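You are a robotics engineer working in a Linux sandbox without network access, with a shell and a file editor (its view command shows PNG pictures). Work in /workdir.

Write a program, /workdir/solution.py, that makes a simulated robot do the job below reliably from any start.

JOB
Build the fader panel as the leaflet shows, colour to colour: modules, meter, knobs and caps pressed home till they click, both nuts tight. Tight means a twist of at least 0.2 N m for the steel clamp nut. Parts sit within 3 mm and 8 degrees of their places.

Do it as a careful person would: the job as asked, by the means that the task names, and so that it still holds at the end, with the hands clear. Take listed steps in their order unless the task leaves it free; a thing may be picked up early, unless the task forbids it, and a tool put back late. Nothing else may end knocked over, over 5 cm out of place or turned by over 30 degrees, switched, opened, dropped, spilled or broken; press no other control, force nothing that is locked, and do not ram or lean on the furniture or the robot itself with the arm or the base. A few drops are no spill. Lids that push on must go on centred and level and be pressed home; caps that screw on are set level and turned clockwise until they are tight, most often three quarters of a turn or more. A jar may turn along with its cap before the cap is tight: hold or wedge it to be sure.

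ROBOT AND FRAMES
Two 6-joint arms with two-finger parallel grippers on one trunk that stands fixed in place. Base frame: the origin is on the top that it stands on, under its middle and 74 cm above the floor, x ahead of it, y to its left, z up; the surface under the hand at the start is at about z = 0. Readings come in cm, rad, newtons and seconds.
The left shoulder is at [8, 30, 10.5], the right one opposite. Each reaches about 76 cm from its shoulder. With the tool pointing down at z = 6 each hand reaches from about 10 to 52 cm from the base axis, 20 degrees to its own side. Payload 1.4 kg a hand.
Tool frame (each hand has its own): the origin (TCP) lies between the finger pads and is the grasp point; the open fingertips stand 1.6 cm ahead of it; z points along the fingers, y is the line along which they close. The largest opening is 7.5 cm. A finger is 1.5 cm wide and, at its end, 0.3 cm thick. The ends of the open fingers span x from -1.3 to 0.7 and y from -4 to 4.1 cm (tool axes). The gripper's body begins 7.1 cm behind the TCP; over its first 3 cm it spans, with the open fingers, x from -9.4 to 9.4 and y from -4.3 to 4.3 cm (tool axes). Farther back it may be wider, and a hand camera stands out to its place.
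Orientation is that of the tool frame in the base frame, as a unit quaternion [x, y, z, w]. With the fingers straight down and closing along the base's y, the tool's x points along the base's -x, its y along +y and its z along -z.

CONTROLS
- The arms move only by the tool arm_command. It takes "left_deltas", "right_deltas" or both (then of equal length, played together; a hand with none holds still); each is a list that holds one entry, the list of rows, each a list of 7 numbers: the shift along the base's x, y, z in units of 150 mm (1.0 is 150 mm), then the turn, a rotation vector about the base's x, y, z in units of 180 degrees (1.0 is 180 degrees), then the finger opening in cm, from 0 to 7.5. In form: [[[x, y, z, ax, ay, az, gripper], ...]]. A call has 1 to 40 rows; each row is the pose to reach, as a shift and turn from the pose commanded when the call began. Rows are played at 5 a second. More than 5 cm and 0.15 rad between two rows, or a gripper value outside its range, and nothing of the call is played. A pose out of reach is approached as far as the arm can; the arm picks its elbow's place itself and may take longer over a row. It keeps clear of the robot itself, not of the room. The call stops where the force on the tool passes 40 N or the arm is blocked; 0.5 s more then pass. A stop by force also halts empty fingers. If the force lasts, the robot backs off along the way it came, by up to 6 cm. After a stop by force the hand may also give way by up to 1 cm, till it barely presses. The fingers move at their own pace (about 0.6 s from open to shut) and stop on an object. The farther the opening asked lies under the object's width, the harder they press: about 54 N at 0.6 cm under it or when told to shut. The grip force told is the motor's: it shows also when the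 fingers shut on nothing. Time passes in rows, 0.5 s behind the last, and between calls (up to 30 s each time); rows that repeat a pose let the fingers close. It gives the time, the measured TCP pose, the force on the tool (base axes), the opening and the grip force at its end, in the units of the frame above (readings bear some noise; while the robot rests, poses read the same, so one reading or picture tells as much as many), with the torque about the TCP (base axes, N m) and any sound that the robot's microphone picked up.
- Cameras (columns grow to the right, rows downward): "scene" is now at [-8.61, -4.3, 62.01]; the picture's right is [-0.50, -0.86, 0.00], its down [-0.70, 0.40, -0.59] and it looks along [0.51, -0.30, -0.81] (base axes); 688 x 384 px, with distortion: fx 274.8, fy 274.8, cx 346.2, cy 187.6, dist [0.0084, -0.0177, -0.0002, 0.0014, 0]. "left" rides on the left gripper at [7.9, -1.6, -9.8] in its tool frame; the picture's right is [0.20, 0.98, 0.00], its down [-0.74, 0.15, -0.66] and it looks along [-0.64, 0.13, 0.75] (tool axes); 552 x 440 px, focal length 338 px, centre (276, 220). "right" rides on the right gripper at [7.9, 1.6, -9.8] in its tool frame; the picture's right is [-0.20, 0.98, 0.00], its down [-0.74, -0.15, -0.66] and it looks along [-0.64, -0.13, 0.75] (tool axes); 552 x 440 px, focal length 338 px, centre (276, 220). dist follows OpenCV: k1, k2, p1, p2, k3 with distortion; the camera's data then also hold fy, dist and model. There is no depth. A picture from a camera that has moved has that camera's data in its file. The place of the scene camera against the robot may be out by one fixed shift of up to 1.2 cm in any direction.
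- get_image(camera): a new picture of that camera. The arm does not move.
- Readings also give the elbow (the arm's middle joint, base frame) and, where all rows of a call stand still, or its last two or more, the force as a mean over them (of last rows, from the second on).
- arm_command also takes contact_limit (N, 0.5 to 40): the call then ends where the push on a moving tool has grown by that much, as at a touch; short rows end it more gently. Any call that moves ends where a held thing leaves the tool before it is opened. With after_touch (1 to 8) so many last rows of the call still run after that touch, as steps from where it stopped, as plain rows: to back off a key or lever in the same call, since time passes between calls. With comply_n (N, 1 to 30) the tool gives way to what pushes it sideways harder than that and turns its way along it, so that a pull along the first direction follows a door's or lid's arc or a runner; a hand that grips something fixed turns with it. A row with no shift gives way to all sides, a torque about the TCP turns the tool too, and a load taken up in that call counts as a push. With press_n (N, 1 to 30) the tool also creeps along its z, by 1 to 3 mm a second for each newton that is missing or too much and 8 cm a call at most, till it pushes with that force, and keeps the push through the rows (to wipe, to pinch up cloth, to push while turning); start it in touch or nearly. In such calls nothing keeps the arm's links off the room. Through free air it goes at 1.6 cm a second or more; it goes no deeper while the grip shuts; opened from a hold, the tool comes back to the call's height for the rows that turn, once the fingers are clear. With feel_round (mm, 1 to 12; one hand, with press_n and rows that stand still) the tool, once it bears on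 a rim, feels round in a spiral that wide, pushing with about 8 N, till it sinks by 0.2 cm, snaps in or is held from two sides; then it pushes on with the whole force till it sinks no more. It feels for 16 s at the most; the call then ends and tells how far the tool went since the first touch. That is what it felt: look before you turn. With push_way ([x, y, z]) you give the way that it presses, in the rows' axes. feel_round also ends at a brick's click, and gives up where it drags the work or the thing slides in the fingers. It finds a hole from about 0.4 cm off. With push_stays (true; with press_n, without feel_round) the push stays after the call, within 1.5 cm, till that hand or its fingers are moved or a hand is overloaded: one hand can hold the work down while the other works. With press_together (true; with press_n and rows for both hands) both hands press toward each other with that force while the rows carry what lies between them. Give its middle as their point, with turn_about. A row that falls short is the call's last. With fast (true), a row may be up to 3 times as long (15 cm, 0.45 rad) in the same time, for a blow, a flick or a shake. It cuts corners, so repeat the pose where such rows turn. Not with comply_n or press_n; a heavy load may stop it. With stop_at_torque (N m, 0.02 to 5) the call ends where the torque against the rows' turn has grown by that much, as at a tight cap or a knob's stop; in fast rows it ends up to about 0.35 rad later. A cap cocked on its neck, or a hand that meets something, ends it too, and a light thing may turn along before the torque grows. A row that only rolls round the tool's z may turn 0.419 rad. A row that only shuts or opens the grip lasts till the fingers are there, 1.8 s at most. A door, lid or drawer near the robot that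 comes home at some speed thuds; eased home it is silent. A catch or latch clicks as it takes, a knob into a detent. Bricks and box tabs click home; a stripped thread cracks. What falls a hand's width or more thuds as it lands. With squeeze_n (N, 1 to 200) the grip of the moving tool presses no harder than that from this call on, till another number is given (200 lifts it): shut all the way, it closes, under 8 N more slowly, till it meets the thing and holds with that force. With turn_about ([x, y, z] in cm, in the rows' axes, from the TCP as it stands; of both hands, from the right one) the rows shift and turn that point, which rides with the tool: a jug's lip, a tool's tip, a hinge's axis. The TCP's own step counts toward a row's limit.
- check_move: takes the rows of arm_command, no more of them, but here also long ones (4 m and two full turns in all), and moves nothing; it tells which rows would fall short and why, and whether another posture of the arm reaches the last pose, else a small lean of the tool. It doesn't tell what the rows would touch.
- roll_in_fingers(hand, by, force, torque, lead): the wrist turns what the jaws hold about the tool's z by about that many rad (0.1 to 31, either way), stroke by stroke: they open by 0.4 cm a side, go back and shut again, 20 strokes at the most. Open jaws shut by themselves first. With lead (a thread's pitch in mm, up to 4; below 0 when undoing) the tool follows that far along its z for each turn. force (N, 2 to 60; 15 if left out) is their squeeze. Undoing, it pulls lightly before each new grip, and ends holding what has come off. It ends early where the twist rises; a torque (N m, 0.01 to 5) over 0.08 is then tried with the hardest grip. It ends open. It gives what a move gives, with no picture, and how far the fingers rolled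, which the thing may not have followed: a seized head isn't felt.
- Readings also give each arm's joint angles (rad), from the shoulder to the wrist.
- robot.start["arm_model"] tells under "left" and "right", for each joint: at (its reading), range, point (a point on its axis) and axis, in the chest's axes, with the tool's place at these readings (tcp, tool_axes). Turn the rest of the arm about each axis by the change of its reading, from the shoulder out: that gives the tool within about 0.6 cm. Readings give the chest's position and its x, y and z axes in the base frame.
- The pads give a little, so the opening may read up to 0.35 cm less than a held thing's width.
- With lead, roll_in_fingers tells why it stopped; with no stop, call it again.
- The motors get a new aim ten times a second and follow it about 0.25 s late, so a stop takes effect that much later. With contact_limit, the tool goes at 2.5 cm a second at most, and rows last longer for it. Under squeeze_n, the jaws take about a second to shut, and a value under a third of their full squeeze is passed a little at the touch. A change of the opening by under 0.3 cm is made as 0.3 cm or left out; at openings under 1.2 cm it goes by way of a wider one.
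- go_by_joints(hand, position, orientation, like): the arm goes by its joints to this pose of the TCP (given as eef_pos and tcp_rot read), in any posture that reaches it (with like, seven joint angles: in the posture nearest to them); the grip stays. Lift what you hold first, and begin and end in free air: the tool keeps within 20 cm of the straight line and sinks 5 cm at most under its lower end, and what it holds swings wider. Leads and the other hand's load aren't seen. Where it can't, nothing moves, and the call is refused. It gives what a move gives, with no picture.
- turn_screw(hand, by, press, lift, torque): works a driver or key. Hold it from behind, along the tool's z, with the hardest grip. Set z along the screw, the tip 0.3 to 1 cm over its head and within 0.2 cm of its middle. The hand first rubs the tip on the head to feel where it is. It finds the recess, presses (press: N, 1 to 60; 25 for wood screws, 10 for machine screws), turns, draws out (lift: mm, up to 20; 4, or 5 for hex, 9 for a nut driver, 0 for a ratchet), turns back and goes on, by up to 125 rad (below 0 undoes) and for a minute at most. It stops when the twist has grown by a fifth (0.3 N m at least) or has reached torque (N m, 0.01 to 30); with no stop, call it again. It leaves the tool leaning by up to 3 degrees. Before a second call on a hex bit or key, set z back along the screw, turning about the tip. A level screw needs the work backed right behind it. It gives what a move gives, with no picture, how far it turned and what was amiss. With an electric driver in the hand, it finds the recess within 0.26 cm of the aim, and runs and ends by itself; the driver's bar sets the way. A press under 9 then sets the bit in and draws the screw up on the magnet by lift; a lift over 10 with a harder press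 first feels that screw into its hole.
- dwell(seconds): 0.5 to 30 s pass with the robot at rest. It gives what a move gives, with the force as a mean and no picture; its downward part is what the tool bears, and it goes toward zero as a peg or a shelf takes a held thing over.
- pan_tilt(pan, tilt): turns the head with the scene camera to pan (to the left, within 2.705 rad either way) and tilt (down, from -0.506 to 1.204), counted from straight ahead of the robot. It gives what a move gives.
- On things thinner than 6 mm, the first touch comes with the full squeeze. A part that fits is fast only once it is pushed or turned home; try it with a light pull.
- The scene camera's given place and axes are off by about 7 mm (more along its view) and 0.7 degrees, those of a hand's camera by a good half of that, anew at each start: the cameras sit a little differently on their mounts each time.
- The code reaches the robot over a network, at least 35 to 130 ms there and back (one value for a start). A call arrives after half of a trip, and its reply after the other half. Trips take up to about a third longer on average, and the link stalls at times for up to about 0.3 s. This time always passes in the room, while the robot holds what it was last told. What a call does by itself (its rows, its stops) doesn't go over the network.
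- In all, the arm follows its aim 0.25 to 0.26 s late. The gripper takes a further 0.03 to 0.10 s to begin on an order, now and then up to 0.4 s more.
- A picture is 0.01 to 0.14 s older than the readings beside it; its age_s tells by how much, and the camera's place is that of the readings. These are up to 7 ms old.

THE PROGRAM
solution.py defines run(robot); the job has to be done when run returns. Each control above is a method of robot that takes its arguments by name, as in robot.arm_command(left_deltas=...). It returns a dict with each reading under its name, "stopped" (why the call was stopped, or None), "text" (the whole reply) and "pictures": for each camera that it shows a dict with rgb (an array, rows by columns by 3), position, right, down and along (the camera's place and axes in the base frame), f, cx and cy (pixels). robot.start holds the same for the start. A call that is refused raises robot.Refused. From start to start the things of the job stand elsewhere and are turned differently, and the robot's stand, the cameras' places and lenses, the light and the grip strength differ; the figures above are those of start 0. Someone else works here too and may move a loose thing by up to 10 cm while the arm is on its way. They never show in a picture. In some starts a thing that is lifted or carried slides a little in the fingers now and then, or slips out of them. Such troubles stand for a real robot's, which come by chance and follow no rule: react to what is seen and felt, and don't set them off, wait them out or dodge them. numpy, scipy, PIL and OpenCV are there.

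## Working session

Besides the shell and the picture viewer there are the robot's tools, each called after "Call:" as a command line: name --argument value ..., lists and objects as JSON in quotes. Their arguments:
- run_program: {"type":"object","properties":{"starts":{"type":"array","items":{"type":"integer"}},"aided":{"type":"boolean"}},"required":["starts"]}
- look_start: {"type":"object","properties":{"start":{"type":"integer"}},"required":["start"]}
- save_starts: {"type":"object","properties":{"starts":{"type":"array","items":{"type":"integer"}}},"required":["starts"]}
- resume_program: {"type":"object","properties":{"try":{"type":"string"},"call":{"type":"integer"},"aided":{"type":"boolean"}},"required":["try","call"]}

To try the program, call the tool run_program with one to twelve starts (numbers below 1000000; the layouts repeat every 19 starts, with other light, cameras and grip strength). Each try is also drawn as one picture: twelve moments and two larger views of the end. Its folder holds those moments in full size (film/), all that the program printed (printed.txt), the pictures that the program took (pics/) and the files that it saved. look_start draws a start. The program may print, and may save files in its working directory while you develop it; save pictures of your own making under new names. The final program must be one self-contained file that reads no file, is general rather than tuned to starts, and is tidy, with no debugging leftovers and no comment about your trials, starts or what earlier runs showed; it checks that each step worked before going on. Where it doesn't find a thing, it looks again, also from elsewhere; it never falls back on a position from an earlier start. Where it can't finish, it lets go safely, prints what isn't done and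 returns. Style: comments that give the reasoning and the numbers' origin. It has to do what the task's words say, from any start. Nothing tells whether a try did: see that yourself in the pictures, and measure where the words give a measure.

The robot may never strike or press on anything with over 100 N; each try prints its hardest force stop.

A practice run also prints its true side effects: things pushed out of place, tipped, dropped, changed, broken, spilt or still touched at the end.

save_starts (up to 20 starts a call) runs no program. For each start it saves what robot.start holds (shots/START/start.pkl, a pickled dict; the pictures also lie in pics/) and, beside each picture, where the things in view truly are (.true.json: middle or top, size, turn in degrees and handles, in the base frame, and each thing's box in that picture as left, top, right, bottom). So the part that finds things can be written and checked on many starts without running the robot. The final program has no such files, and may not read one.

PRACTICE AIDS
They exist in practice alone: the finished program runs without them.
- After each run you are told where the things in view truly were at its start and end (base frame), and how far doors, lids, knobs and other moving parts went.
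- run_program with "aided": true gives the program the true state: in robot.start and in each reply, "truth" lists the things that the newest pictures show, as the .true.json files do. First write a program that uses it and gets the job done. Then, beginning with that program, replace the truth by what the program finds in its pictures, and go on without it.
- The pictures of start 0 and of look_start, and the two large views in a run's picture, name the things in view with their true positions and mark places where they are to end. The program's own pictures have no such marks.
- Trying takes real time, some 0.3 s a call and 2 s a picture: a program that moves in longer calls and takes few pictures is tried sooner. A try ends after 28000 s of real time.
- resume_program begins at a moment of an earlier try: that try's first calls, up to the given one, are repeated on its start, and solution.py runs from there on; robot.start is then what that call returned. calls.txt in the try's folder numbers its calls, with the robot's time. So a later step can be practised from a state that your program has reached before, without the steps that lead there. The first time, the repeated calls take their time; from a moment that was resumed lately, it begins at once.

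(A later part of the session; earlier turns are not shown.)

```bash
cd /workdir; cat src/f_find.py
```

```text
from e_space import *

# ---------------------------------------------------------------------------
# Finding the parts in pictures.
# ---------------------------------------------------------------------------

# Hue as (log R/G, log B/G) less that of the grey table, measured on the parts.
HUES = {"red": (0.93, -0.05), "yellow": (0.21, -1.09), "green": (-0.61, -0.43), "blue": (-0.39, 0.55)}
BOARD_HUE = np.array([-0.17, 0.22])
# The share of each hue that other things have too: the board's wooden edge and its blue top.
DULL = {"red": 0.15, "yellow": 0.3, "green": 0.1, "blue": 0.4}
BLOCKS = 1.8  # the bar is laid out on two little blocks
LEVELS = (0.0, MAT, BLOCKS, DECK, PANEL)  # on which things come to lie


class Thing:
    """A part and where it is. doubt (about 0 to 1) tells how badly pictures and model agreed."""

    def __init__(self, kind, colour, T, flat=True):
        self.kind, self.colour, self.pose, self.flat = kind, colour, T, flat
        self.level = min(LEVELS, key=lambda z: abs(z - apply(T, kind.corners)[:, 2].min()))
        self.shape = kind.shapes[colour]
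        self.doubt, self.seated = 0.0, False
        self.views = []

    def __str__(self):
        return f"{self.colour} {self.kind.name}" if self.colour else self.kind.name

    @property
    def middle(self):
        return apply(self.pose, self.kind.middle)

    @property
    def solids(self):
        return [solid.moved(self.pose) for solid in self.shape.solids]

    def copy(self):
        other = Thing(self.kind, self.colour, self.pose, self.flat)
        other.level = self.level
        return other

    def rested(self):
        """The pose without the little tilt and lift that a fit leaves."""
        up, T = self.pose[2, :3], self.pose
        if self.flat and (self.kind.small or self.upright):
            exact = np.eye(3)[np.argmax(np.abs(up))] * np.sign(up)
            if self.kind.turns == 24 and abs(up[2]) < 0.7:
                exact = unit(up * (1, 1, 0))
            R = T[:3, :3] @ rotation(np.cross(exact, up))
            T = pose(self.middle - R @ self.kind.middle, R)
        lift = apply(T, self.kind.corners)[:, 2].min() - self.level
        return shifted(T, -lift * EZ) if self.kind.small or abs(lift) < 0.35 else T

    @property
    def upright(self):
        return self.pose[2, 2] > 0.9 or self.kind is NUT and self.pose[2, 2] < -0.9

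    @property
    def sure(self):
        """Which way a lying cap points shows only when it is seen from two sides."""
        if self.kind not in CAPS or self.upright and self.flat and self.doubt < 0.25:
            return True
        sights = [view.camera[:3, 3] - self.middle for view in self.views]
        sights = [sight for sight in sights if np.linalg.norm(sight) < 28]
        return any(angle_between(a, b) > 0.7 for a in sights for b in sights)


def chroma(rgb):
    logs = np.log(rgb + 4)
    return logs[..., ::2] - logs[..., 1:2]


def tint(picture, colour, window=np.s_[:, :]):
    """For each pixel, from 0 for the background to 1 for the colour of a part."""
    hue = np.array(HUES[colour], np.float32)
    c = (chroma(picture.soft[window]) - picture.cast.astype(np.float32)) / (hue @ hue)
    along, across = c @ hue, np.abs(c @ (hue[::-1] * np.float32((1, -1))))
    return np.clip((np.minimum(along, 3 * (along - 2 * across)) - DULL[colour]) / (0.85 - DULL[colour]), 0, 1)


def blobs(mask, least, most=np.inf):
    """(centre, area, outline) in pixels of the mask's patches, their holes filled."""
    found = []
    for contour in cv2.findContours(mask.astype(np.uint8), cv2.RETR_CCOMP, cv2.CHAIN_APPROX_SIMPLE)[0]:
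        area = -cv2.contourArea(contour, oriented=True)
        if area >= 0 and least <= area + 2 * np.sqrt(area) + 1 <= most:
            hull = cv2.convexHull(contour)
            m = cv2.moments(hull)
            centre = np.array([m["m10"], m["m01"]]) / m["m00"] if m["m00"] else hull[:, 0].mean(axis=0)
            found.append((centre, area + 2 * np.sqrt(area) + 1, hull[:, 0].astype(float)))
    return found


def spots(picture, sign, least, most):
    """Middles of compact patches of least to most cm2, lighter (sign 1) or darker than all round them."""
    grey, found = picture.soft.mean(axis=2), []
    for level in np.geomspace(max(8, grey.min()), grey.max(), 18)[1:-1]:
        for centre, area, hull in blobs(sign * grey > sign * level, 3 + 25 * least, 1000 * most):
            size = area * (np.linalg.norm(picture.on_level(centre, 2) - picture.camera[:3, 3]) / picture.focal[0]) ** 2
            if least < size < most and np.ptp(hull, axis=0).max() < 2.2 * np.sqrt(area):
                found.append(centre)
    # A true spot stands out at more than one level.
    kept = []
    for centre in found:
        near = [c for c in found if np.abs(c - centre).max() < 3]
        if len(near) > 1 and not any(np.abs(c - centre).max() < 4 for c in kept):
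            kept.append(np.mean(near, axis=0))
    return kept


def agreement(picture, shape, poses):
    """A quick, rough measure of how well each of many poses puts the shape on edges."""
    some = np.flatnonzero(shape.face1.any(axis=1))
    some = some[np.unique(np.linspace(0, len(some) - 1, 150).astype(int))]
    T = inverse(picture.camera) @ poses
    R = T[:, :3, :3].transpose(0, 2, 1)
    point = shape.point[some] @ R + T[:, None, :3, 3]
    seen = np.minimum((shape.face1[some] @ R * point).sum(2), (shape.face2[some] @ R * point).sum(2)) < 0
    uv = picture.project(point)
    u, v = np.moveaxis(unit(picture.project(point + 0.01 * shape.along[some] @ R) - uv), 2, 0)
    cos, sin = np.moveaxis(picture.sample(uv, picture.edge_field), 2, 0)
    weight = seen * picture.inside(uv) * shape.weight[some]
    return (weight * (cos * (v * v - u * u) - sin * 2 * u * v - 0.2)).sum(1)


def misfit(picture, thing, T):
    """The area (cm2) in which the picture's colour belies that the thing is at T."""
    centre = apply(T, thing.kind.mark)
    scale = apply(inverse(picture.camera), centre)[2] / picture.focal[0]
    low = np.maximum(picture.pixel(centre) - 1.9 / scale, 0).astype(int)
    high = np.maximum(picture.pixel(centre) + 1.9 / scale, low + 2).astype(int)
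    window = np.s_[low[1]:high[1], low[0]:high[0]]
    seen, light = tint(picture, thing.colour, window), picture.soft[window].max(axis=2)
    if seen.size == 0 or seen.max() < 0.5:
        return 3.0
    eye = apply(inverse(T), picture.camera[:3, 3])[2]
    coats = sorted(thing.shape.paint, key=lambda coat: -abs(coat[0][:, 2].mean() - eye))
    canvas = np.zeros((3 * seen.shape[0], 3 * seen.shape[1]), np.uint8)
    for corners, coat in coats:
        hull = cv2.convexHull(np.rint((picture.pixel(apply(T, corners)) - low) * 48 + 16).astype(np.int32))
        cv2.fillConvexPoly(canvas, hull, 255 * (coat == thing.colour), cv2.LINE_8, 4)
    drawn = cv2.GaussianBlur(cv2.resize(canvas, seen.shape[::-1], interpolation=cv2.INTER_AREA) / 255, (0, 0), 1.1)
    # A face in shadow may lose its colour, and blur spreads the white of a mark.
    lit = np.clip(light / np.percentile(light[seen >= 0.5], 85), 0.3, 1) ** 2
    wrong = np.maximum(seen - drawn - 0.3, 0) + lit * np.maximum(drawn - cv2.dilate(seen, None) - 0.2, 0)
    return float(wrong.sum() * scale ** 2 / 0.7)


def patches(picture, colour, known=()):
    """Blobs of a colour, less those of the known (corners, colour) pairs."""
    mask = (tint(picture, colour) > 0.5).astype(np.uint8)
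    margin = 0.35 * np.array(list(itertools.product((-1, 1), repeat=3)))
    for corners, coat in known:
        local = apply(inverse(picture.camera), (corners[:, None] + margin).reshape(-1, 3))
        if coat == colour and local[:, 2].min() > 2:
            cv2.fillConvexPoly(mask, cv2.convexHull(picture.project(local).astype(np.int32)), 0)
    # The white line across a fader cap must not cut its blob in two.
    size = 2 * int(0.17 * picture.focal[0] / picture.camera[2, 3]) + 5
    mask = cv2.morphologyEx(cv2.morphologyEx(mask, cv2.MORPH_OPEN, np.ones((2, 2))), cv2.MORPH_CLOSE,
                            cv2.getStructuringElement(cv2.MORPH_ELLIPSE, (size, size)))
    return blobs(mask, 15)


def find_console(picture):
    """The console's pose from a picture of the scene camera, or None. Any blob may be one of its colour tabs."""
    picture.cast = np.median(chroma(picture.soft[picture.height // 3::4, ::4]), axis=(0, 1))
    turns, guesses = turned(np.eye(3), 120), []
    for colour in COLOURS:
        for centre, _, _ in blobs(tint(picture, colour) > 0.4, 12, 400):
            poses = pose(picture.on_level(centre, DECK) - turns @ (-9.4, BAY_Y[colour], DECK), turns)
            score = agreement(picture, CONSOLE, poses)
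            guesses.append((score.max(), poses[np.argmax(score)]))
    back, fits = inverse(picture.camera), []
    for _, T in sorted(guesses, key=lambda guess: -guess[0])[:6]:
        fits.append(Fit(picture, CONSOLE, back @ T, spread(back @ T, 0.7, np.array([0.7, 0.7, 2.5]) * DEG)))
    best = max(fits, key=lambda fit: fit.support * (fit.count > 100), default=None)
    if best is None or best.support < 0.4:
        return None
    T = picture.camera @ best.T
    return flat_pose(*picture.on_level(picture.pixel(apply(T, DECK * EZ)), DECK)[:2], 0, yaw_of(T))


class Bench:
    """The table with all that is known to be on it."""

    GRID = np.array([(x, y, 0) for x in np.arange(-33, 24, 2.5) for y in np.arange(-50, 52, 2.5)], float)
    AROUND = np.array([(0, 0, 0), EX, EY, -EX, -EY])
    TUMBLED = Rotation.random(700, random_state=0).as_matrix()

    def __init__(self, console):
        self.console, self.room = console, room_solids(console)
        self.frame = CONSOLE.moved(console)
        self.things, self.leads, self.casts = [], [], {}
        self.built = CONSOLE  # with the parts that are home, in the console's frame
        self.blocks, self.last_seen = [], {}
        cells = apply(console, self.GRID)
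        cells[:, 2] = self.ground(cells) + 1
        self.cells = cells[np.all([s.clearance(cells) > 0.5 for s in self.room[2:] + self.frame.solids], axis=0)]

    def solids(self, but=None):
        return self.frame.solids + self.blocks + [s for t in self.things if t is not but for s in t.solids]

    def seat(self, thing, T):
        """Notes that a thing is home, or with None that it isn't after all."""
        self.things = [t for t in self.things if t is not thing] + [thing] * (T is not None)
        thing.pose, thing.seated, thing.views = T, T is not None, []
        back = inverse(self.console)
        self.built = Shape.joined([CONSOLE] + [t.shape.moved(back @ t.pose) for t in self.things if t.seated])

    def ground(self, points):
        """The height of table or board under points."""
        x, y, _ = np.moveaxis(apply(inverse(self.console), points), -1, 0)
        return MAT * ((x > BOARD[0]) & (x < BOARD[1]) & (y > BOARD[2]) & (y < BOARD[3]))

    def levels(self, picture, pixel, height):
        """The surfaces on which a thing may lie if this pixel shows a point that far above it."""
        found = [z for z in (0.0, MAT) if z in self.ground(picture.on_level(pixel, z + height) + 0.8 * self.AROUND)]
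        for z in (DECK, PANEL):
            x, y, _ = apply(inverse(self.console), picture.on_level(pixel, z + height))
            if abs(x) < 10.5 and abs(y + 3) < 14.5:
                found.append(z)
        return found

    def balance(self, picture):
        """Takes the picture's colour cast from the bare table and board."""
        points = apply(self.console, self.GRID)
        points[:, 2] = self.ground(points)
        points = points[picture.shows(points + 0.3 * EZ, self.room[2:] + self.solids())]
        if len(points) > 12:
            hues = chroma(picture.sample(picture.pixel(points)[None])[0])
            self.casts[picture.name] = np.median(hues - np.outer(points[:, 2] / MAT, BOARD_HUE), axis=0)
        picture.cast = self.casts.get(picture.name, np.zeros(2))

    def screens(self, picture, but=None):
        """The known solids, in the camera's frame."""
        back = inverse(picture.camera)
        return [solid.moved(back) for solid in self.room[1:2] + self.solids(but)]

    def judge(self, picture, thing, screens, shift=0.3, twist=8 * DEG):
        """Fits a thing to a picture, which sets its pose and doubt; False if too little of it is in view."""
        back, sight = inverse(picture.camera), thing.middle - picture.camera[:3, 3]
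        distance, tilt = np.linalg.norm(sight), (0.5 if thing.flat else 12) * DEG
        height = max(0.12 if thing.flat else 0.2, 0.006 * distance)
        covariance = spread(back @ pose(thing.middle), (shift, shift, height), (tilt, tilt, twist))
        fit = Fit(picture, thing.shape, back @ thing.rested(), covariance, screens)
        if fit.count < max(15, 0.35 * len(Edges(picture, thing.shape, fit.T, anywhere=True))):
            return False
        thing.pose, thing.fit = thing.kind.plain(picture.camera @ fit.T), fit
        # Of two that fit alike, the more usual way of lying is to win.
        rarity = 0.2 if not thing.flat else 0 if thing.upright else 0.06 if thing.pose[2, 2] > -0.5 else 0.18
        thing.doubt = 1 - fit.support + 0.01 * fit.strain ** 2 + rarity
        if thing.kind in CAPS:
            thing.doubt += misfit(picture, thing, thing.pose) - 0.4 * (1 - fit.support)
        if distance > 22:
            # From afar, the level that it lies on tells more about its distance than its size does.
            sunk = thing.pose[2, 3] - thing.rested()[2, 3]
            thing.pose = shifted(thing.pose, -sight * sunk / min(sight[2], -0.3 * distance))
        if thing.kind.small and thing.level <= MAT:
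            thing.doubt += min(0.3, 0.5 * self.absurdity(thing))
        return True

    def absurdity(self, thing):
        """By how much (cm), beyond the usual error, a small part is in the board or lacks its support."""
        board = self.room[1]
        if thing.level == MAT:
            beyond = board.clearance(thing.middle * (1, 1, 0))
            return max(0.0, beyond - 0.2) + 0.3 * (not thing.flat)
        gap_ = board.clearance(apply(thing.pose, thing.shape.point)).min()
        return max(0.0, -gap_ - 0.2) + max(0.0, gap_ - 0.4) * (not thing.flat)

    def identify(self, picture, pixel, kinds, colour, screens):
        """Things, the likeliest first, whose mark the pixel may show: upright, lying or leaning."""
        found = []
        for stage, enough in enumerate((0.22, 0.3, 0)):
            for kind in kinds:
                steps = 48 if kind.small else 180
                groups = ([turned(np.eye(3), 1 if kind.turns == 24 else steps)],
                          [turned(R, steps) for R in kind.rests[1:]], [self.TUMBLED] * kind.small)[stage]
                for turns in groups:
                    for T in self.guesses(picture, pixel, kind, colour, turns, 1 + (stage > 0)):
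                        thing = Thing(kind, colour, T, flat=stage < 2)
                        if self.judge(picture, thing, screens, 0.2, (5 if kind.small else 2) * DEG):
                            found.append(thing)
            found.sort(key=lambda t: t.doubt)
            if found and found[0].doubt < enough:
                break
        return found

    def guesses(self, picture, pixel, kind, colour, turns, count):
        """The best few poses with one of these rotations, on each surface that may be meant."""
        heights = -((kind.corners - kind.mark) @ turns[:, 2].T).min(axis=0)
        # A blob's middle is not quite the mark.
        jitter = np.r_[[(0, 0, 0)], 0.3 * turned(np.eye(3), 6)[:, 0]][:7 if len(turns) < 100 else 1]
        for level in [BLOCKS] * (kind is BAR) + self.levels(picture, pixel, heights.mean()):
            origins = picture.on_level(pixel, level + heights) - turns @ kind.mark
            poses = pose(origins + jitter[:, None], turns).reshape(-1, 4, 4)
            score = agreement(picture, kind.shapes[colour], poses)
            for _ in range(count):
                if score.max() > -np.inf:
                    best = poses[np.argmax(score)]
                    score[poses[:, :3, 2] @ best[:3, 2] > 0.8] = -np.inf
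                    yield best

    # -- Keeping track --------------------------------------------------------

    def all_of(self, kind, colour=None):
        return sorted((t for t in self.things if t.kind is kind and t.colour == colour), key=lambda t: t.doubt)

    def forget(self, thing):
        self.things.remove(thing)
        self.last_seen[thing.kind, thing.colour] = thing.middle

    def loose(self):
        return [thing for thing in self.things if not thing.seated]

    def clear_view(self, picture, points, but=None, far=48):
        """Whether points on the table are near and in plain sight."""
        return (np.linalg.norm(points[0] - picture.camera[:3, 3]) < far
                and picture.shows(points, self.room[1:] + self.solids(but)).all())

    def notice(self, picture):
        """Brings what is known up to date with a picture."""
        self.balance(picture)
        self.leads = [lead for lead in self.leads if not self.clear_view(picture, lead[0] + 1.5 * self.AROUND, far=25)]
        for thing in [t for t in self.things if not t.seated and t.kind not in CAPS]:
            self.check(picture, thing)
        for colour in COLOURS:
            if not self.all_of(MODULE, colour):
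                self.seek(picture, [centre for centre, _, _ in patches(picture, colour, self.frame.paint)], MODULE, colour)
        if not self.all_of(METER):
            self.seek(picture, spots(picture, 1, 8, 35), METER)
        enough = self.all_of(BAR) and sum(nut.doubt < 0.25 for nut in self.all_of(NUT)) >= 2
        dots = [] if enough else spots(picture, -1, 0.08, 0.6)
        if not self.all_of(BAR):
            self.seek(picture, dots, BAR)
        for colour in COLOURS:
            self.notice_caps(picture, colour)
        self.seek(picture, dots, NUT)
        # Two things can't be in one place. A cap's colour is better proof than a nut's edges.
        kept = []
        for thing in sorted(self.things, key=lambda t: (t.kind.small, t.kind is NUT, picture not in t.views, t.doubt)):
            if thing.seated or not any(np.linalg.norm(thing.middle - t.middle) < (1.9 if thing.kind is NUT else 1.15)
                                       or min(s.clearance(thing.middle) for s in t.solids) < 0 for t in kept):
                kept.append(thing)
        self.things = kept

    def check(self, picture, thing):
        """Follows a known thing, or forgets it if the picture shows that it is gone."""
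        core = apply(thing.pose, (thing.kind.middle + thing.kind.mark) / 2)
        if np.linalg.norm(core - picture.camera[:3, 3]) > 42 or not picture.inside(picture.pixel(core), -60):
            return
        trial = thing.copy()
        if self.judge(picture, trial, self.screens(picture, thing), 0.35, (8 if thing.kind.small else 1.5) * DEG):
            if trial.doubt < 0.4:
                thing.pose, thing.doubt, thing.fit = trial.pose, trial.doubt, trial.fit
                thing.views = [picture]
            elif (thing.kind.small or trial.doubt > thing.kind.limit + 0.1) and self.clear_view(picture, core[None] + EZ, thing):
                self.forget(thing)

    def seek(self, picture, pixels, kind, colour=None):
        """Adds the things of a kind whose mark is at one of the pixels."""
        for pixel in pixels:
            point = picture.on_level(pixel, kind.mark[2])
            if not self.clear_view(picture, point[None] + 0.3 * EZ):
                continue
            found = self.identify(picture, pixel, [kind], colour, self.screens(picture))
            if not found or found[0].doubt > kind.limit + 0.1:
                continue
            thing = found[0]
            near = np.linalg.norm(point - picture.camera[:3, 3]) < 25
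            if thing.doubt > (kind.limit - 0.07 if near else 0.33):
                self.leads += [(thing.middle, colour or kind)] * (not near)
                continue
            thing.views = [picture]
            self.things.append(thing)
            if kind is not NUT:
                # Its markings may have been taken for small parts before.
                self.things = [t for t in self.things if t.seated or not t.kind.small or not t.views
                               or t.views[0].shows(t.middle[None], thing.solids)[0]]
                return

    def notice_caps(self, picture, colour):
        known = self.frame.paint + [(apply(t.pose, corners), coat) for t in self.things
                                    if t.seated or t.kind is MODULE for corners, coat in t.shape.paint]
        loose = [t for t in self.things if t.kind in CAPS and t.colour == colour and not t.seated]
        for centre, area, outline in patches(picture, colour, known):
            point = picture.on_level(centre, 1.5)
            scale = apply(inverse(picture.camera), point)[2] / picture.focal[0]
            old = next((t for t in loose if np.linalg.norm(picture.pixel(t.middle) - centre) * scale < 1.3), None)
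            if old:
                loose.remove(old)
            if not 0.3 < area * scale ** 2 < 16 or not picture.shows(point[None], self.room[2:], 0.3)[0]:
                continue
            rim = picture.on_level(outline + 3 * unit(outline - centre), 2.5)
            whole = picture.shows(rim, self.room[2:]).all() and scale * picture.focal[0] < 45
            if not (whole and self.weigh(picture, centre, colour, old)) and not old and scale * picture.focal[0] < 60:
                self.leads.append((point, colour))
        for thing in loose:
            if self.clear_view(picture, thing.middle + 0.7 * EZ + 0.8 * self.AROUND, thing, 40):
                self.forget(thing)

    def weigh(self, picture, pixel, colour, old):
        """Decides what cap a blob is, by this picture and the earlier ones of it."""
        screens = self.screens(picture, old)
        found, views = [], [picture]
        if old:
            trial = old.copy()
            if self.judge(picture, trial, screens, 0.35):
                found = [trial]
                views += old.views[:2] if np.linalg.norm(trial.middle - old.middle) < 0.9 else []
        if not (found and old.sure and found[0].doubt < 0.25):
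            found = sorted(found + self.identify(picture, pixel, CAPS, colour, screens), key=lambda t: t.doubt)[:5]
            for thing in found:
                doubts, weights = [thing.doubt], [np.linalg.norm(thing.middle - picture.camera[:3, 3]) ** -2]
                for view in views[1:]:
                    trial = thing.copy()
                    doubts.append(min(0.8, trial.doubt) if self.judge(view, trial, self.screens(view, old)) else 0.5)
                    weights.append(np.linalg.norm(thing.middle - view.camera[:3, 3]) ** -2)
                thing.doubt = np.average(doubts, weights=weights)
        best = min(found, key=lambda t: t.doubt, default=None)
        if best is None or best.doubt > best.kind.limit:
            return False
        if old:
            old.__dict__.update(best.__dict__)
        else:
            self.things.append(best)
        (old or best).views = views
        return True
```

```bash
cd /workdir; cat src/g_grasp.py src/i_job.py
```

```text
from f_find import *

# ---------------------------------------------------------------------------
# Which arm takes a part, how, and where it goes next.
# Costs are in rough units of risk: 1 is a noticeably worse grip or posture.
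# ---------------------------------------------------------------------------

PITCHES = np.arange(-36, 37, 6) * DEG  # beyond this the gripper's body comes down on the table
RELEASE = 0.9  # how much wider than a part the fingers open to let go of it


class Move:
    """An arm takes a thing from the tool pose pick, coming along down with the fingers that far open."""

    def __init__(self, arm, pick, down, width, opening, cost):
        self.arm, self.pick, self.down, self.width, self.opening, self.cost = arm, pick, down, width, opening, cost
        self.direct = True


def strain(arm, poses, rise):
    """The cost of coming near the joints' ends at these poses or that far above them; infinite beyond reach."""
    leeway = np.minimum(*(arm.chain.leeway(arm.model.rough_readings(T)) for T in (poses, shifted(poses, rise * EZ))))
    return np.where(leeway > 0.045, 6 * np.maximum(0.2 - leeway, 0), np.inf)


def cheapest(costs, most):
    """The indices of the lowest finite costs, in their order."""
    order = np.argsort(costs, axis=None)[:most]
    return zip(*np.unravel_index(order[np.isfinite(costs.flat[order])], costs.shape))


def righted(R):
    """The way that a part which is let go in this attitude falls: on the face that is lowest."""
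    up = R[2]
    return R @ rotation(unit(np.cross(np.eye(3)[np.argmax(np.abs(up))] * np.sign(up), up))
                        * np.arccos(min(1.0, np.abs(up).max())))


class Picks:
    """The tool poses from which the fingers can take a thing as it lies."""

    def __init__(self, thing, obstacles):
        self.thing, self.obstacles, self.fitting = thing, obstacles, {}
        self.own = None if thing.kind.small else Obstacles(thing.solids)
        kind, T = thing.kind, thing.pose
        corners = apply(T, kind.corners)
        pitch, aside, short = (v.ravel() for v in np.meshgrid(PITCHES, (0, 0.35, -0.35), (0, 0.3, 0.7)))
        poses, downs, widths, costs = [], [], [], []
        for point, axis, width in kind.grips:
            middle, closing = apply(T, point), T[:3, :3] @ axis
            if abs(closing[2]) > (0.1 if kind.turns == 24 and axis[2] == 0 else 0.6):
                continue
            for y in (closing, -closing):
                down = unit(y * y[2] - EZ)
                z = np.outer(np.cos(pitch), down) + np.outer(np.sin(pitch), np.cross(y, down))
                R = np.stack([np.cross(y, z), np.broadcast_to(y, z.shape), z], axis=-1)
                # The fingertips' lower corner stays 0.25 cm above the thing's underside.
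                depth = min(kind.bite, ((corners - middle) @ down).max() - 0.25) - short
                bite = (depth - np.maximum(*((x - aside) * -np.sin(pitch) for x in (0.73, -0.54)))) / np.cos(pitch)
                held_at = np.c_[aside, 0 * aside, TIP - bite]
                poses.append(pose(middle - (R @ held_at[..., None])[..., 0], R)[bite > -0.3])
                cost = (2 * np.abs(aside) + 2 * short + 3 * np.maximum(0.3 - bite, 0) + 3 * abs(y[2])
                        + 0.3 * (axis is not kind.grips[0][1] and kind.turns < 4) + 0.3 * abs(point[1]))
                costs.append(cost[bite > -0.3])
                downs += [down] * len(costs[-1])
                widths += [width] * len(costs[-1])
        self.poses, self.costs = np.concatenate(poses or [np.zeros((0, 4, 4))]), np.concatenate(costs or [[]])
        self.downs, self.widths = downs, widths
        self.grabs = inverse(T) @ self.poses  # the tool in the thing's frame

    def cost_for(self, arm):
        # The last term makes a plan stay the same when it is made anew on the way.
        turn_to = 1 - (np.einsum("nij,ij->n", self.poses[:, :3, :3], arm.tool[:3, :3]) - 1) / 2
        return self.costs + strain(arm, self.poses, 2.0) + 0.25 * np.sqrt(np.abs(turn_to))

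    def fit(self, i):
        """(opening, added cost) with which the fingers get round the thing, or None."""
        if i not in self.fitting:
            T, self.fitting[i] = self.poses[i], None
            for spare, margin, cost in ((1.6, 0.4, 0), (1.1, 0.2, 0.4), (0.7, 0.05, 1.2)):
                opening = min(OPEN, self.widths[i] + spare)
                if self.obstacles.admit(T, opening, margin) and (not self.own or self.own.admit(T, opening, 0)):
                    self.fitting[i] = opening, cost
                    break
        return self.fitting[i]

    def move(self, arm, i, cost):
        fit, q = self.fit(i), arm.reaches(self.poses[i], 0.03)
        if fit and q is not None and self.obstacles.room(arm, q, fit[0]) > 0:
            return Move(arm, self.poses[i], self.downs[i], self.widths[i], fit[0], cost + fit[1])
        return None


class Planner:
    def __init__(self, bench, arms):
        self.bench, self.arms = bench, arms

    def obstacles(self, but=None):
        return Obstacles(self.bench.room + self.bench.solids(but))

    @staticmethod
    def home_costs(arm, kind, grabs, home):
        """For each grab (the tool in the part's frame) and each of the part's like turns: tool pose and cost."""
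        places = home @ kind.spins @ grabs[:, None]
        lean = np.arccos(np.clip(-grabs[:, 2, 2], -1, 1))
        if kind is NUT:
            # It is turned about the tool's z, which has to run along the stud.
            cost = np.where(lean < 4 * DEG, 20 * lean + 4 * np.abs(grabs[:, :2, 3]).sum(1), np.inf)
        else:
            cost = np.where(lean < 27 * DEG, (lean / (14 * DEG)) ** 2, np.inf)
        cost = np.repeat(cost[:, None], kind.turns, axis=1)
        some = np.isfinite(cost[:, 0])
        cost[some] += strain(arm, places[some], kind.brim - kind.seat + 0.6)
        return places, cost

    def way_home(self, arm, home):
        """The pose at home in which the held thing is best put in, or None."""
        thing = arm.load.thing
        places, costs = self.home_costs(arm, thing.kind, inverse(arm.load.hold)[None], home)
        obstacles = self.obstacles()
        for _, k in cheapest(costs, 24):
            if obstacles.admit(shifted(places[0, k], 0.15 * EZ), arm.opening + RELEASE, 0.1):
                return home @ thing.kind.spins[k]
        return None

    def direct(self, picks, home):
        """The best move that takes a thing straight home, or None."""
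        kind, best = picks.thing.kind, None
        for arm in self.arms:
            first = picks.cost_for(arm)
            some = np.flatnonzero(np.isfinite(first))
            places, costs = self.home_costs(arm, kind, picks.grabs[some], home)
            costs += first[some, None]
            for i, k in cheapest(costs, 600):
                if best and costs[i, k] >= best.cost:
                    break
                move = picks.fit(some[i]) and picks.move(arm, some[i], costs[i, k])
                if (move and (not best or move.cost < best.cost)
                        and picks.obstacles.admit(places[i, k], move.width + RELEASE, 0.15)):
                    best = move
        return best

    @staticmethod
    def set_down_costs(kind, grabs):
        """For each grab and each pitch of the tool: the cost of letting go of the part like that."""
        ups = np.array([tool_pose(np.zeros(3), 0, pitch)[2, :3] for pitch in PITCHES])
        tilt = np.arccos(np.clip(grabs[:, 2, :3] @ ups.T, -1, 1))
        if kind is NUT:
            tilt = np.minimum(tilt, np.pi - tilt)
        # Up to 33 degrees a part falls upright; with more it is only a step on the way.
        askew = np.abs(tilt - np.pi / 2 * np.rint(tilt / (np.pi / 2)))
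        return (np.where(askew < 33 * DEG, (askew / (18 * DEG)) ** 2, np.inf) + (PITCHES / (30 * DEG)) ** 2
                + 8 * np.rint(tilt / (np.pi / 2)))

    def spots(self, thing, home, obstacles):
        """Free places on board and table, and the cost of each: they should be handy for the arm nearest home."""
        points = apply(self.bench.console, self.bench.GRID[self.bench.GRID[:, 0] > -22])
        points[:, 2] = self.bench.ground(points)
        level = np.ptp(self.bench.ground(points[:, None] + 2.5 * self.bench.AROUND), axis=1) == 0
        room = np.min([solid.clearance(points + 0.4 * EZ) for solid in obstacles.solids[2:]], axis=0)
        radius = min((np.linalg.norm((points - arm.chain.foot)[:, :2], axis=1) for arm in self.arms),
                     key=lambda r: r[np.argmin(np.linalg.norm(points - home[:3, 3], axis=1))])
        cost = (0.1 * np.maximum(np.abs(radius - 31) - 5, 0) + 0.4 * np.maximum(6 - room, 0)
                + 0.01 * np.linalg.norm(points - thing.middle, axis=1))
        free = level & (room > 3.5)
        return points[free], cost[free]

    def set_down(self, arm, thing, grab, width, home):
        """(cost, tool pose) for laying a held thing down where it can be taken better; None if there is no place."""
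        kind, obstacles = thing.kind, self.obstacles(thing)
        spots, spot_costs = self.spots(thing, home, obstacles)
        pitch_costs = self.set_down_costs(kind, grab[None])[0]
        tools, costs = [], []
        for j, in cheapest(pitch_costs, 3):
            R = turned(tool_pose(np.zeros(3), 0, PITCHES[j])[:3, :3], 18)
            middle = R @ apply(inverse(grab), kind.middle)
            middle[:, 2] = (apply(inverse(grab), kind.corners) @ R[0, 2]).min()
            tools.append(pose(spots[:, None] - middle, R))
            costs.append(pitch_costs[j] + spot_costs[:, None] + strain(arm, tools[-1], 2.0))
        if not costs:
            return None
        # A little chance keeps the candidates from being all alike.
        tools, costs = np.array(tools), np.array(costs)
        others, found, trials = Obstacles(obstacles.solids[2:]), [], 0
        for index in cheapest(costs + np.random.default_rng(0).random(costs.shape), 1500):
            T = tools[index] @ inverse(grab)
            points = apply(T, kind.points)
            if (np.ptp(self.bench.ground(points)) > 0 or others.clearance(points) < 1.2
                    or not obstacles.admit(shifted(tools[index], 0.1 * EZ), width + RELEASE, 0.5)):
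                continue
            R = righted(T[:3, :3])
            lying = Thing(kind, thing.colour, pose(apply(T, kind.middle) - R @ kind.middle, R))
            lying.level = spots[index[1], 2]
            lying.pose = shifted(lying.pose, (lying.level - apply(lying.pose, kind.corners)[:, 2].min()) * EZ)
            onward = self.direct(Picks(lying, obstacles), home) if lying.upright else None
            found.append((costs[index] + (onward.cost if onward else 8 + spot_costs[index[1]]), tools[index]))
            trials += 4 if onward or not lying.upright else 1
            if trials >= 24:
                break
        return min(found, key=lambda f: f[0], default=None)

    def plan(self, thing, home):
        """The best move with a thing: straight home, or else to a place from where it gets there."""
        picks = Picks(thing, self.obstacles(thing))
        best = self.direct(picks, home)
        for arm in self.arms:
            later = self.set_down_costs(thing.kind, picks.grabs).min(axis=1, initial=np.inf)
            first, tried = picks.cost_for(arm) + 3.5, []  # a second handling has its own risk
            for i, in cheapest(first + later, 400):
                if len(tried) == 3 or best and first[i] + later[i] >= best.cost:
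                    break
                if any(np.abs(picks.poses[i, :3, :3] - R).max() < 0.08 for R in tried):
                    continue
                move = picks.fit(i) and picks.move(arm, i, first[i])
                if move:
                    tried.append(move.pick[:3, :3])
                    rest = self.set_down(arm, thing, picks.grabs[i], move.width, home)
                    move.cost, move.direct = move.cost + (rest[0] if rest else np.inf), False
                    if rest and (not best or move.cost < best.cost):
                        best = move
        return best
from h_look import *

# ---------------------------------------------------------------------------
# The job.
# ---------------------------------------------------------------------------


def heard(reply, sound):
    return any(line.startswith("heard") and sound in line for line in reply["text"].splitlines())


class Job(Scout):
    HOVER = 3.0  # the last look at a part is from this far above the grip

    def approach(self, kind, colour, home):
        """Brings a hand over a part, until the look from there confirms the plan."""
        arm, picture = None, None
        for _ in range(8):
            thing = self.find(kind, colour)
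            move = self.planner.plan(thing, home)
            say(' plan', thing, thing.middle, round(np.degrees(np.arccos(np.clip(thing.pose[2, 2], -1, 1)))), round(thing.doubt, 2), thing.sure, move and (move.arm.hand, move.direct, round(move.cost, 1), round(np.degrees(np.arccos(-move.pick[2, 2]))), move.opening))  # DEV
            fresh = picture in thing.views[:1]
            if move is None or fresh and not thing.sure:
                arm, picture = None, self.inspect(thing.middle, thing.views)
                continue
            q = move.arm.reaches(shifted(move.pick, -self.HOVER * move.down), 0.03)
            q = raised(move.arm, move.arm.model.readings(move.pick), self.HOVER) if q is None else q
            shift, twist = np.linalg.norm(gap(move.arm.tool, move.arm.model.tool(q)).reshape(2, 3), axis=1)
            if fresh and arm is move.arm and shift < 1.5 and twist < 0.35:
                return thing, move, q
            arm = move.arm
            arm.grip = move.opening
            self.travel(arm, q)
            picture = self.study(arm)
        raise Trouble(f"no sure way to take the {thing}")

    def take(self, kind, colour, home):
        thing, move, q = self.approach(kind, colour, home)
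        arm = move.arm
        arm.grip = move.opening
        self.glide(arm, shifted(move.pick, -2.0 * move.down), move.pick)
        arm.settle(move.pick, (0.15, 0.15, 0.1), 1.5 * DEG, tries=3)
        say(' at pick', gap(move.pick, arm.tool)[:3], arm.force)  # DEV
        hold = inverse(arm.tool) @ thing.pose
        arm.set_grip(0)
        say(' gripped', arm.opening, move.width)  # DEV
        self.bench.forget(thing)
        if abs(arm.opening - move.width + 0.05) > 0.35:
            self.let_go(arm, move.opening)
            self.bench.leads.append((thing.middle, colour or kind))
            raise Trouble(f"the fingers didn't get the {thing} as planned")
        arm.load = Load(thing, hold, move.width)
        self.rise(arm, self.HOVER)
        if not self.look(arm).shows_load:
            raise Trouble(f"the {thing} isn't seen in the fingers")
        return arm, move

    def let_go(self, arm, opening):
        arm.load = None
        arm.relax()
        arm.set_grip(opening)
        self.rise(arm, self.HOVER)

    def lay_down(self, arm, home):
        """Lays the load on a free place, turned as far upright as the hand can."""
        load, bench = arm.load, self.bench
        thing = load.thing
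        for _ in range(4):
            found = self.planner.set_down(arm, thing, inverse(load.hold), load.width, home)
            if found is None:
                raise Trouble(f"no place for the {thing}")
            T = found[1] @ load.hold
            self.travel(arm, raised(arm, arm.model.readings(found[1]), self.HOVER))
            self.study(arm)
            points = apply(T, thing.kind.points)
            moved = np.linalg.norm(gap(T, found[1] @ load.hold).reshape(2, 3), axis=1) > (0.4, 0.1)
            if not moved.any() and Obstacles(bench.solids()).clearance(points) > 0.8:
                break
        goal = T @ inverse(load.hold)
        say(' lay down at', apply(T, thing.kind.middle), round(np.degrees(np.arccos(np.clip(T[2, 2], -1, 1)))), round(found[0], 1))  # DEV
        # Commanded 2 mm too deep, the soft arm sets it down with about 2 N.
        self.glide(arm, shifted(goal, 1.5 * EZ), shifted(goal, -0.2 * EZ))
        self.let_go(arm, load.width + RELEASE + 0.6)
        R = righted(T[:3, :3])
        lying = Thing(thing.kind, thing.colour, pose(apply(T, thing.kind.middle) - R @ thing.kind.middle, R))
        lying.pose = lying.rested()
        bench.things.append(lying)
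        self.study(arm)

    def aim(self, arm, T):
        """Brings the load to a pose over the console, by the pictures."""
        load = arm.load
        reach = np.ptp(load.thing.kind.corners, axis=0) / 2
        twist = np.minimum(0.07 / np.array([reach[1], reach[0], reach.max()]), 1.5 * DEG) * (2, 2, 1)
        for attempt in range(6):
            picture = self.look(arm)
            miss = gap(T, arm.tool @ load.hold)
            say('  aim', miss[:3], miss[3:] / DEG)  # DEV
            if not picture.shows_load or not picture.anchored:
                continue
            if np.linalg.norm(miss / np.r_[0.08, 0.08, 0.25, 1.5 * twist]) < 1.3:
                return
            goal = T @ inverse(load.hold)
            if arm.reaches(goal, 0.015) is None:
                raise Trouble(f"the {load.thing} sits too badly in the fingers")
            if np.linalg.norm(miss[:3]) > 0.5:
                self.glide(arm, goal)
            arm.settle(goal, (0.06, 0.06, 0.15), twist, load.hold[:3, 3], tries=4)
            self.verify(arm)

    def height(self, arm):
        """How high the load's underside is over the table."""
        self.look(arm, pressing=True)
        T = arm.tool @ arm.load.hold
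        arm.model.drift = np.eye(4)
        return T

    def put_in(self, arm, target):
        load = arm.load
        thing, kind = load.thing, load.thing.kind
        above = shifted(target, (kind.brim - kind.seat + 0.35) * EZ)
        self.travel(arm, raised(arm, arm.model.readings(above @ inverse(load.hold)), 0.8))
        for attempt in range(4):
            self.aim(arm, above)
            goal = target @ inverse(load.hold)
            drift = arm.model.drift
            arm.follow(arm.line(shifted(goal, 0.0 * EZ), 0.4), free=False)
            self.verify(arm)
            T = self.height(arm)
            arm.model.drift = drift
            say('  down', gap(target, T)[:3], gap(target, T)[3:] / DEG, arm.force)  # DEV
            if T[2, 3] < kind.brim - 0.25 or kind is NUT:
                break
            self.glide(arm, above @ inverse(load.hold))
        if kind is NUT:
            return self.screw_on(arm, target)
        for force in (4,) if kind is BAR else (14, 20, 26, 32):
            reply = arm.command([arm.pushing(goal, load.hold[:3, 3], -force * EZ)], free=False)
            T = self.height(arm)  # DEV
            arm.model.drift = drift  # DEV
            say('  press', force, gap(target, T)[:3], gap(target, T)[3:] / DEG, arm.force)  # DEV
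            if heard(reply, "snap") or reply["stopped"]:
                break
        arm.command([arm.pushing(goal, load.hold[:3, 3], -1 * EZ)], free=False)
        self.let_go(arm, load.width + RELEASE)
        self.confirm(arm, thing, target)

    def confirm(self, arm, thing, target):
        picture = self.look(arm)
        back = inverse(picture.camera)
        fit = best_fit(picture, thing.shape, back @ target, spread(back @ target, (0.05, 0.05, 0.3), 2 * DEG), self.bench.screens(picture))
        miss = gap(target, picture.camera @ fit.T)
        say(' confirm', thing, round(fit.support, 2), miss[:3], miss[3:] / DEG)  # DEV
        self.bench.seat(thing, target)

    def screw_on(self, arm, target):
        load = arm.load
        for _ in range(3):
            reply = arm.read(self.robot.roll_in_fingers(hand=arm.hand, by=12.0, force=20, torque=0.35, lead=1.0))
            arm.aim_known = False
            arm.grip = arm.opening
            self.look(arm, pressing=True)
            say('  rolled', reply['text'])  # DEV
        self.let_go(arm, load.width + RELEASE)
        self.confirm(arm, load.thing, target)

    def install(self, kind, colour, home):
        for attempt in range(6):
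            try:
                arm, move = self.take(kind, colour, home)
                target = self.planner.way_home(arm, home) if move.direct else None
                if target is None:
                    self.lay_down(arm, home)
                else:
                    self.put_in(arm, target)
                    return True
            except Trouble as trouble:
                say('TROUBLE', trouble)  # DEV
                for arm in self.arms:
                    if arm.load:
                        self.lay_down(arm, home)
        return False

    def work(self):
        if self.bench is None:  # DEV
            self.survey()
        for step in STEPS:
            for kind, colour, x, y in step:
                home = self.bench.console @ flat_pose(x, y, kind.seat)
                if not any(t.seated and np.allclose(t.pose[:3, 3], home[:3, 3], atol=0.5) for t in self.bench.things):
                    self.robot.snapshot(self, f'{colour} {kind.name}')  # DEV
                    self.install(kind, colour, home)
        for arm in self.arms:
            if not arm.parked:
                self.park(arm)
```

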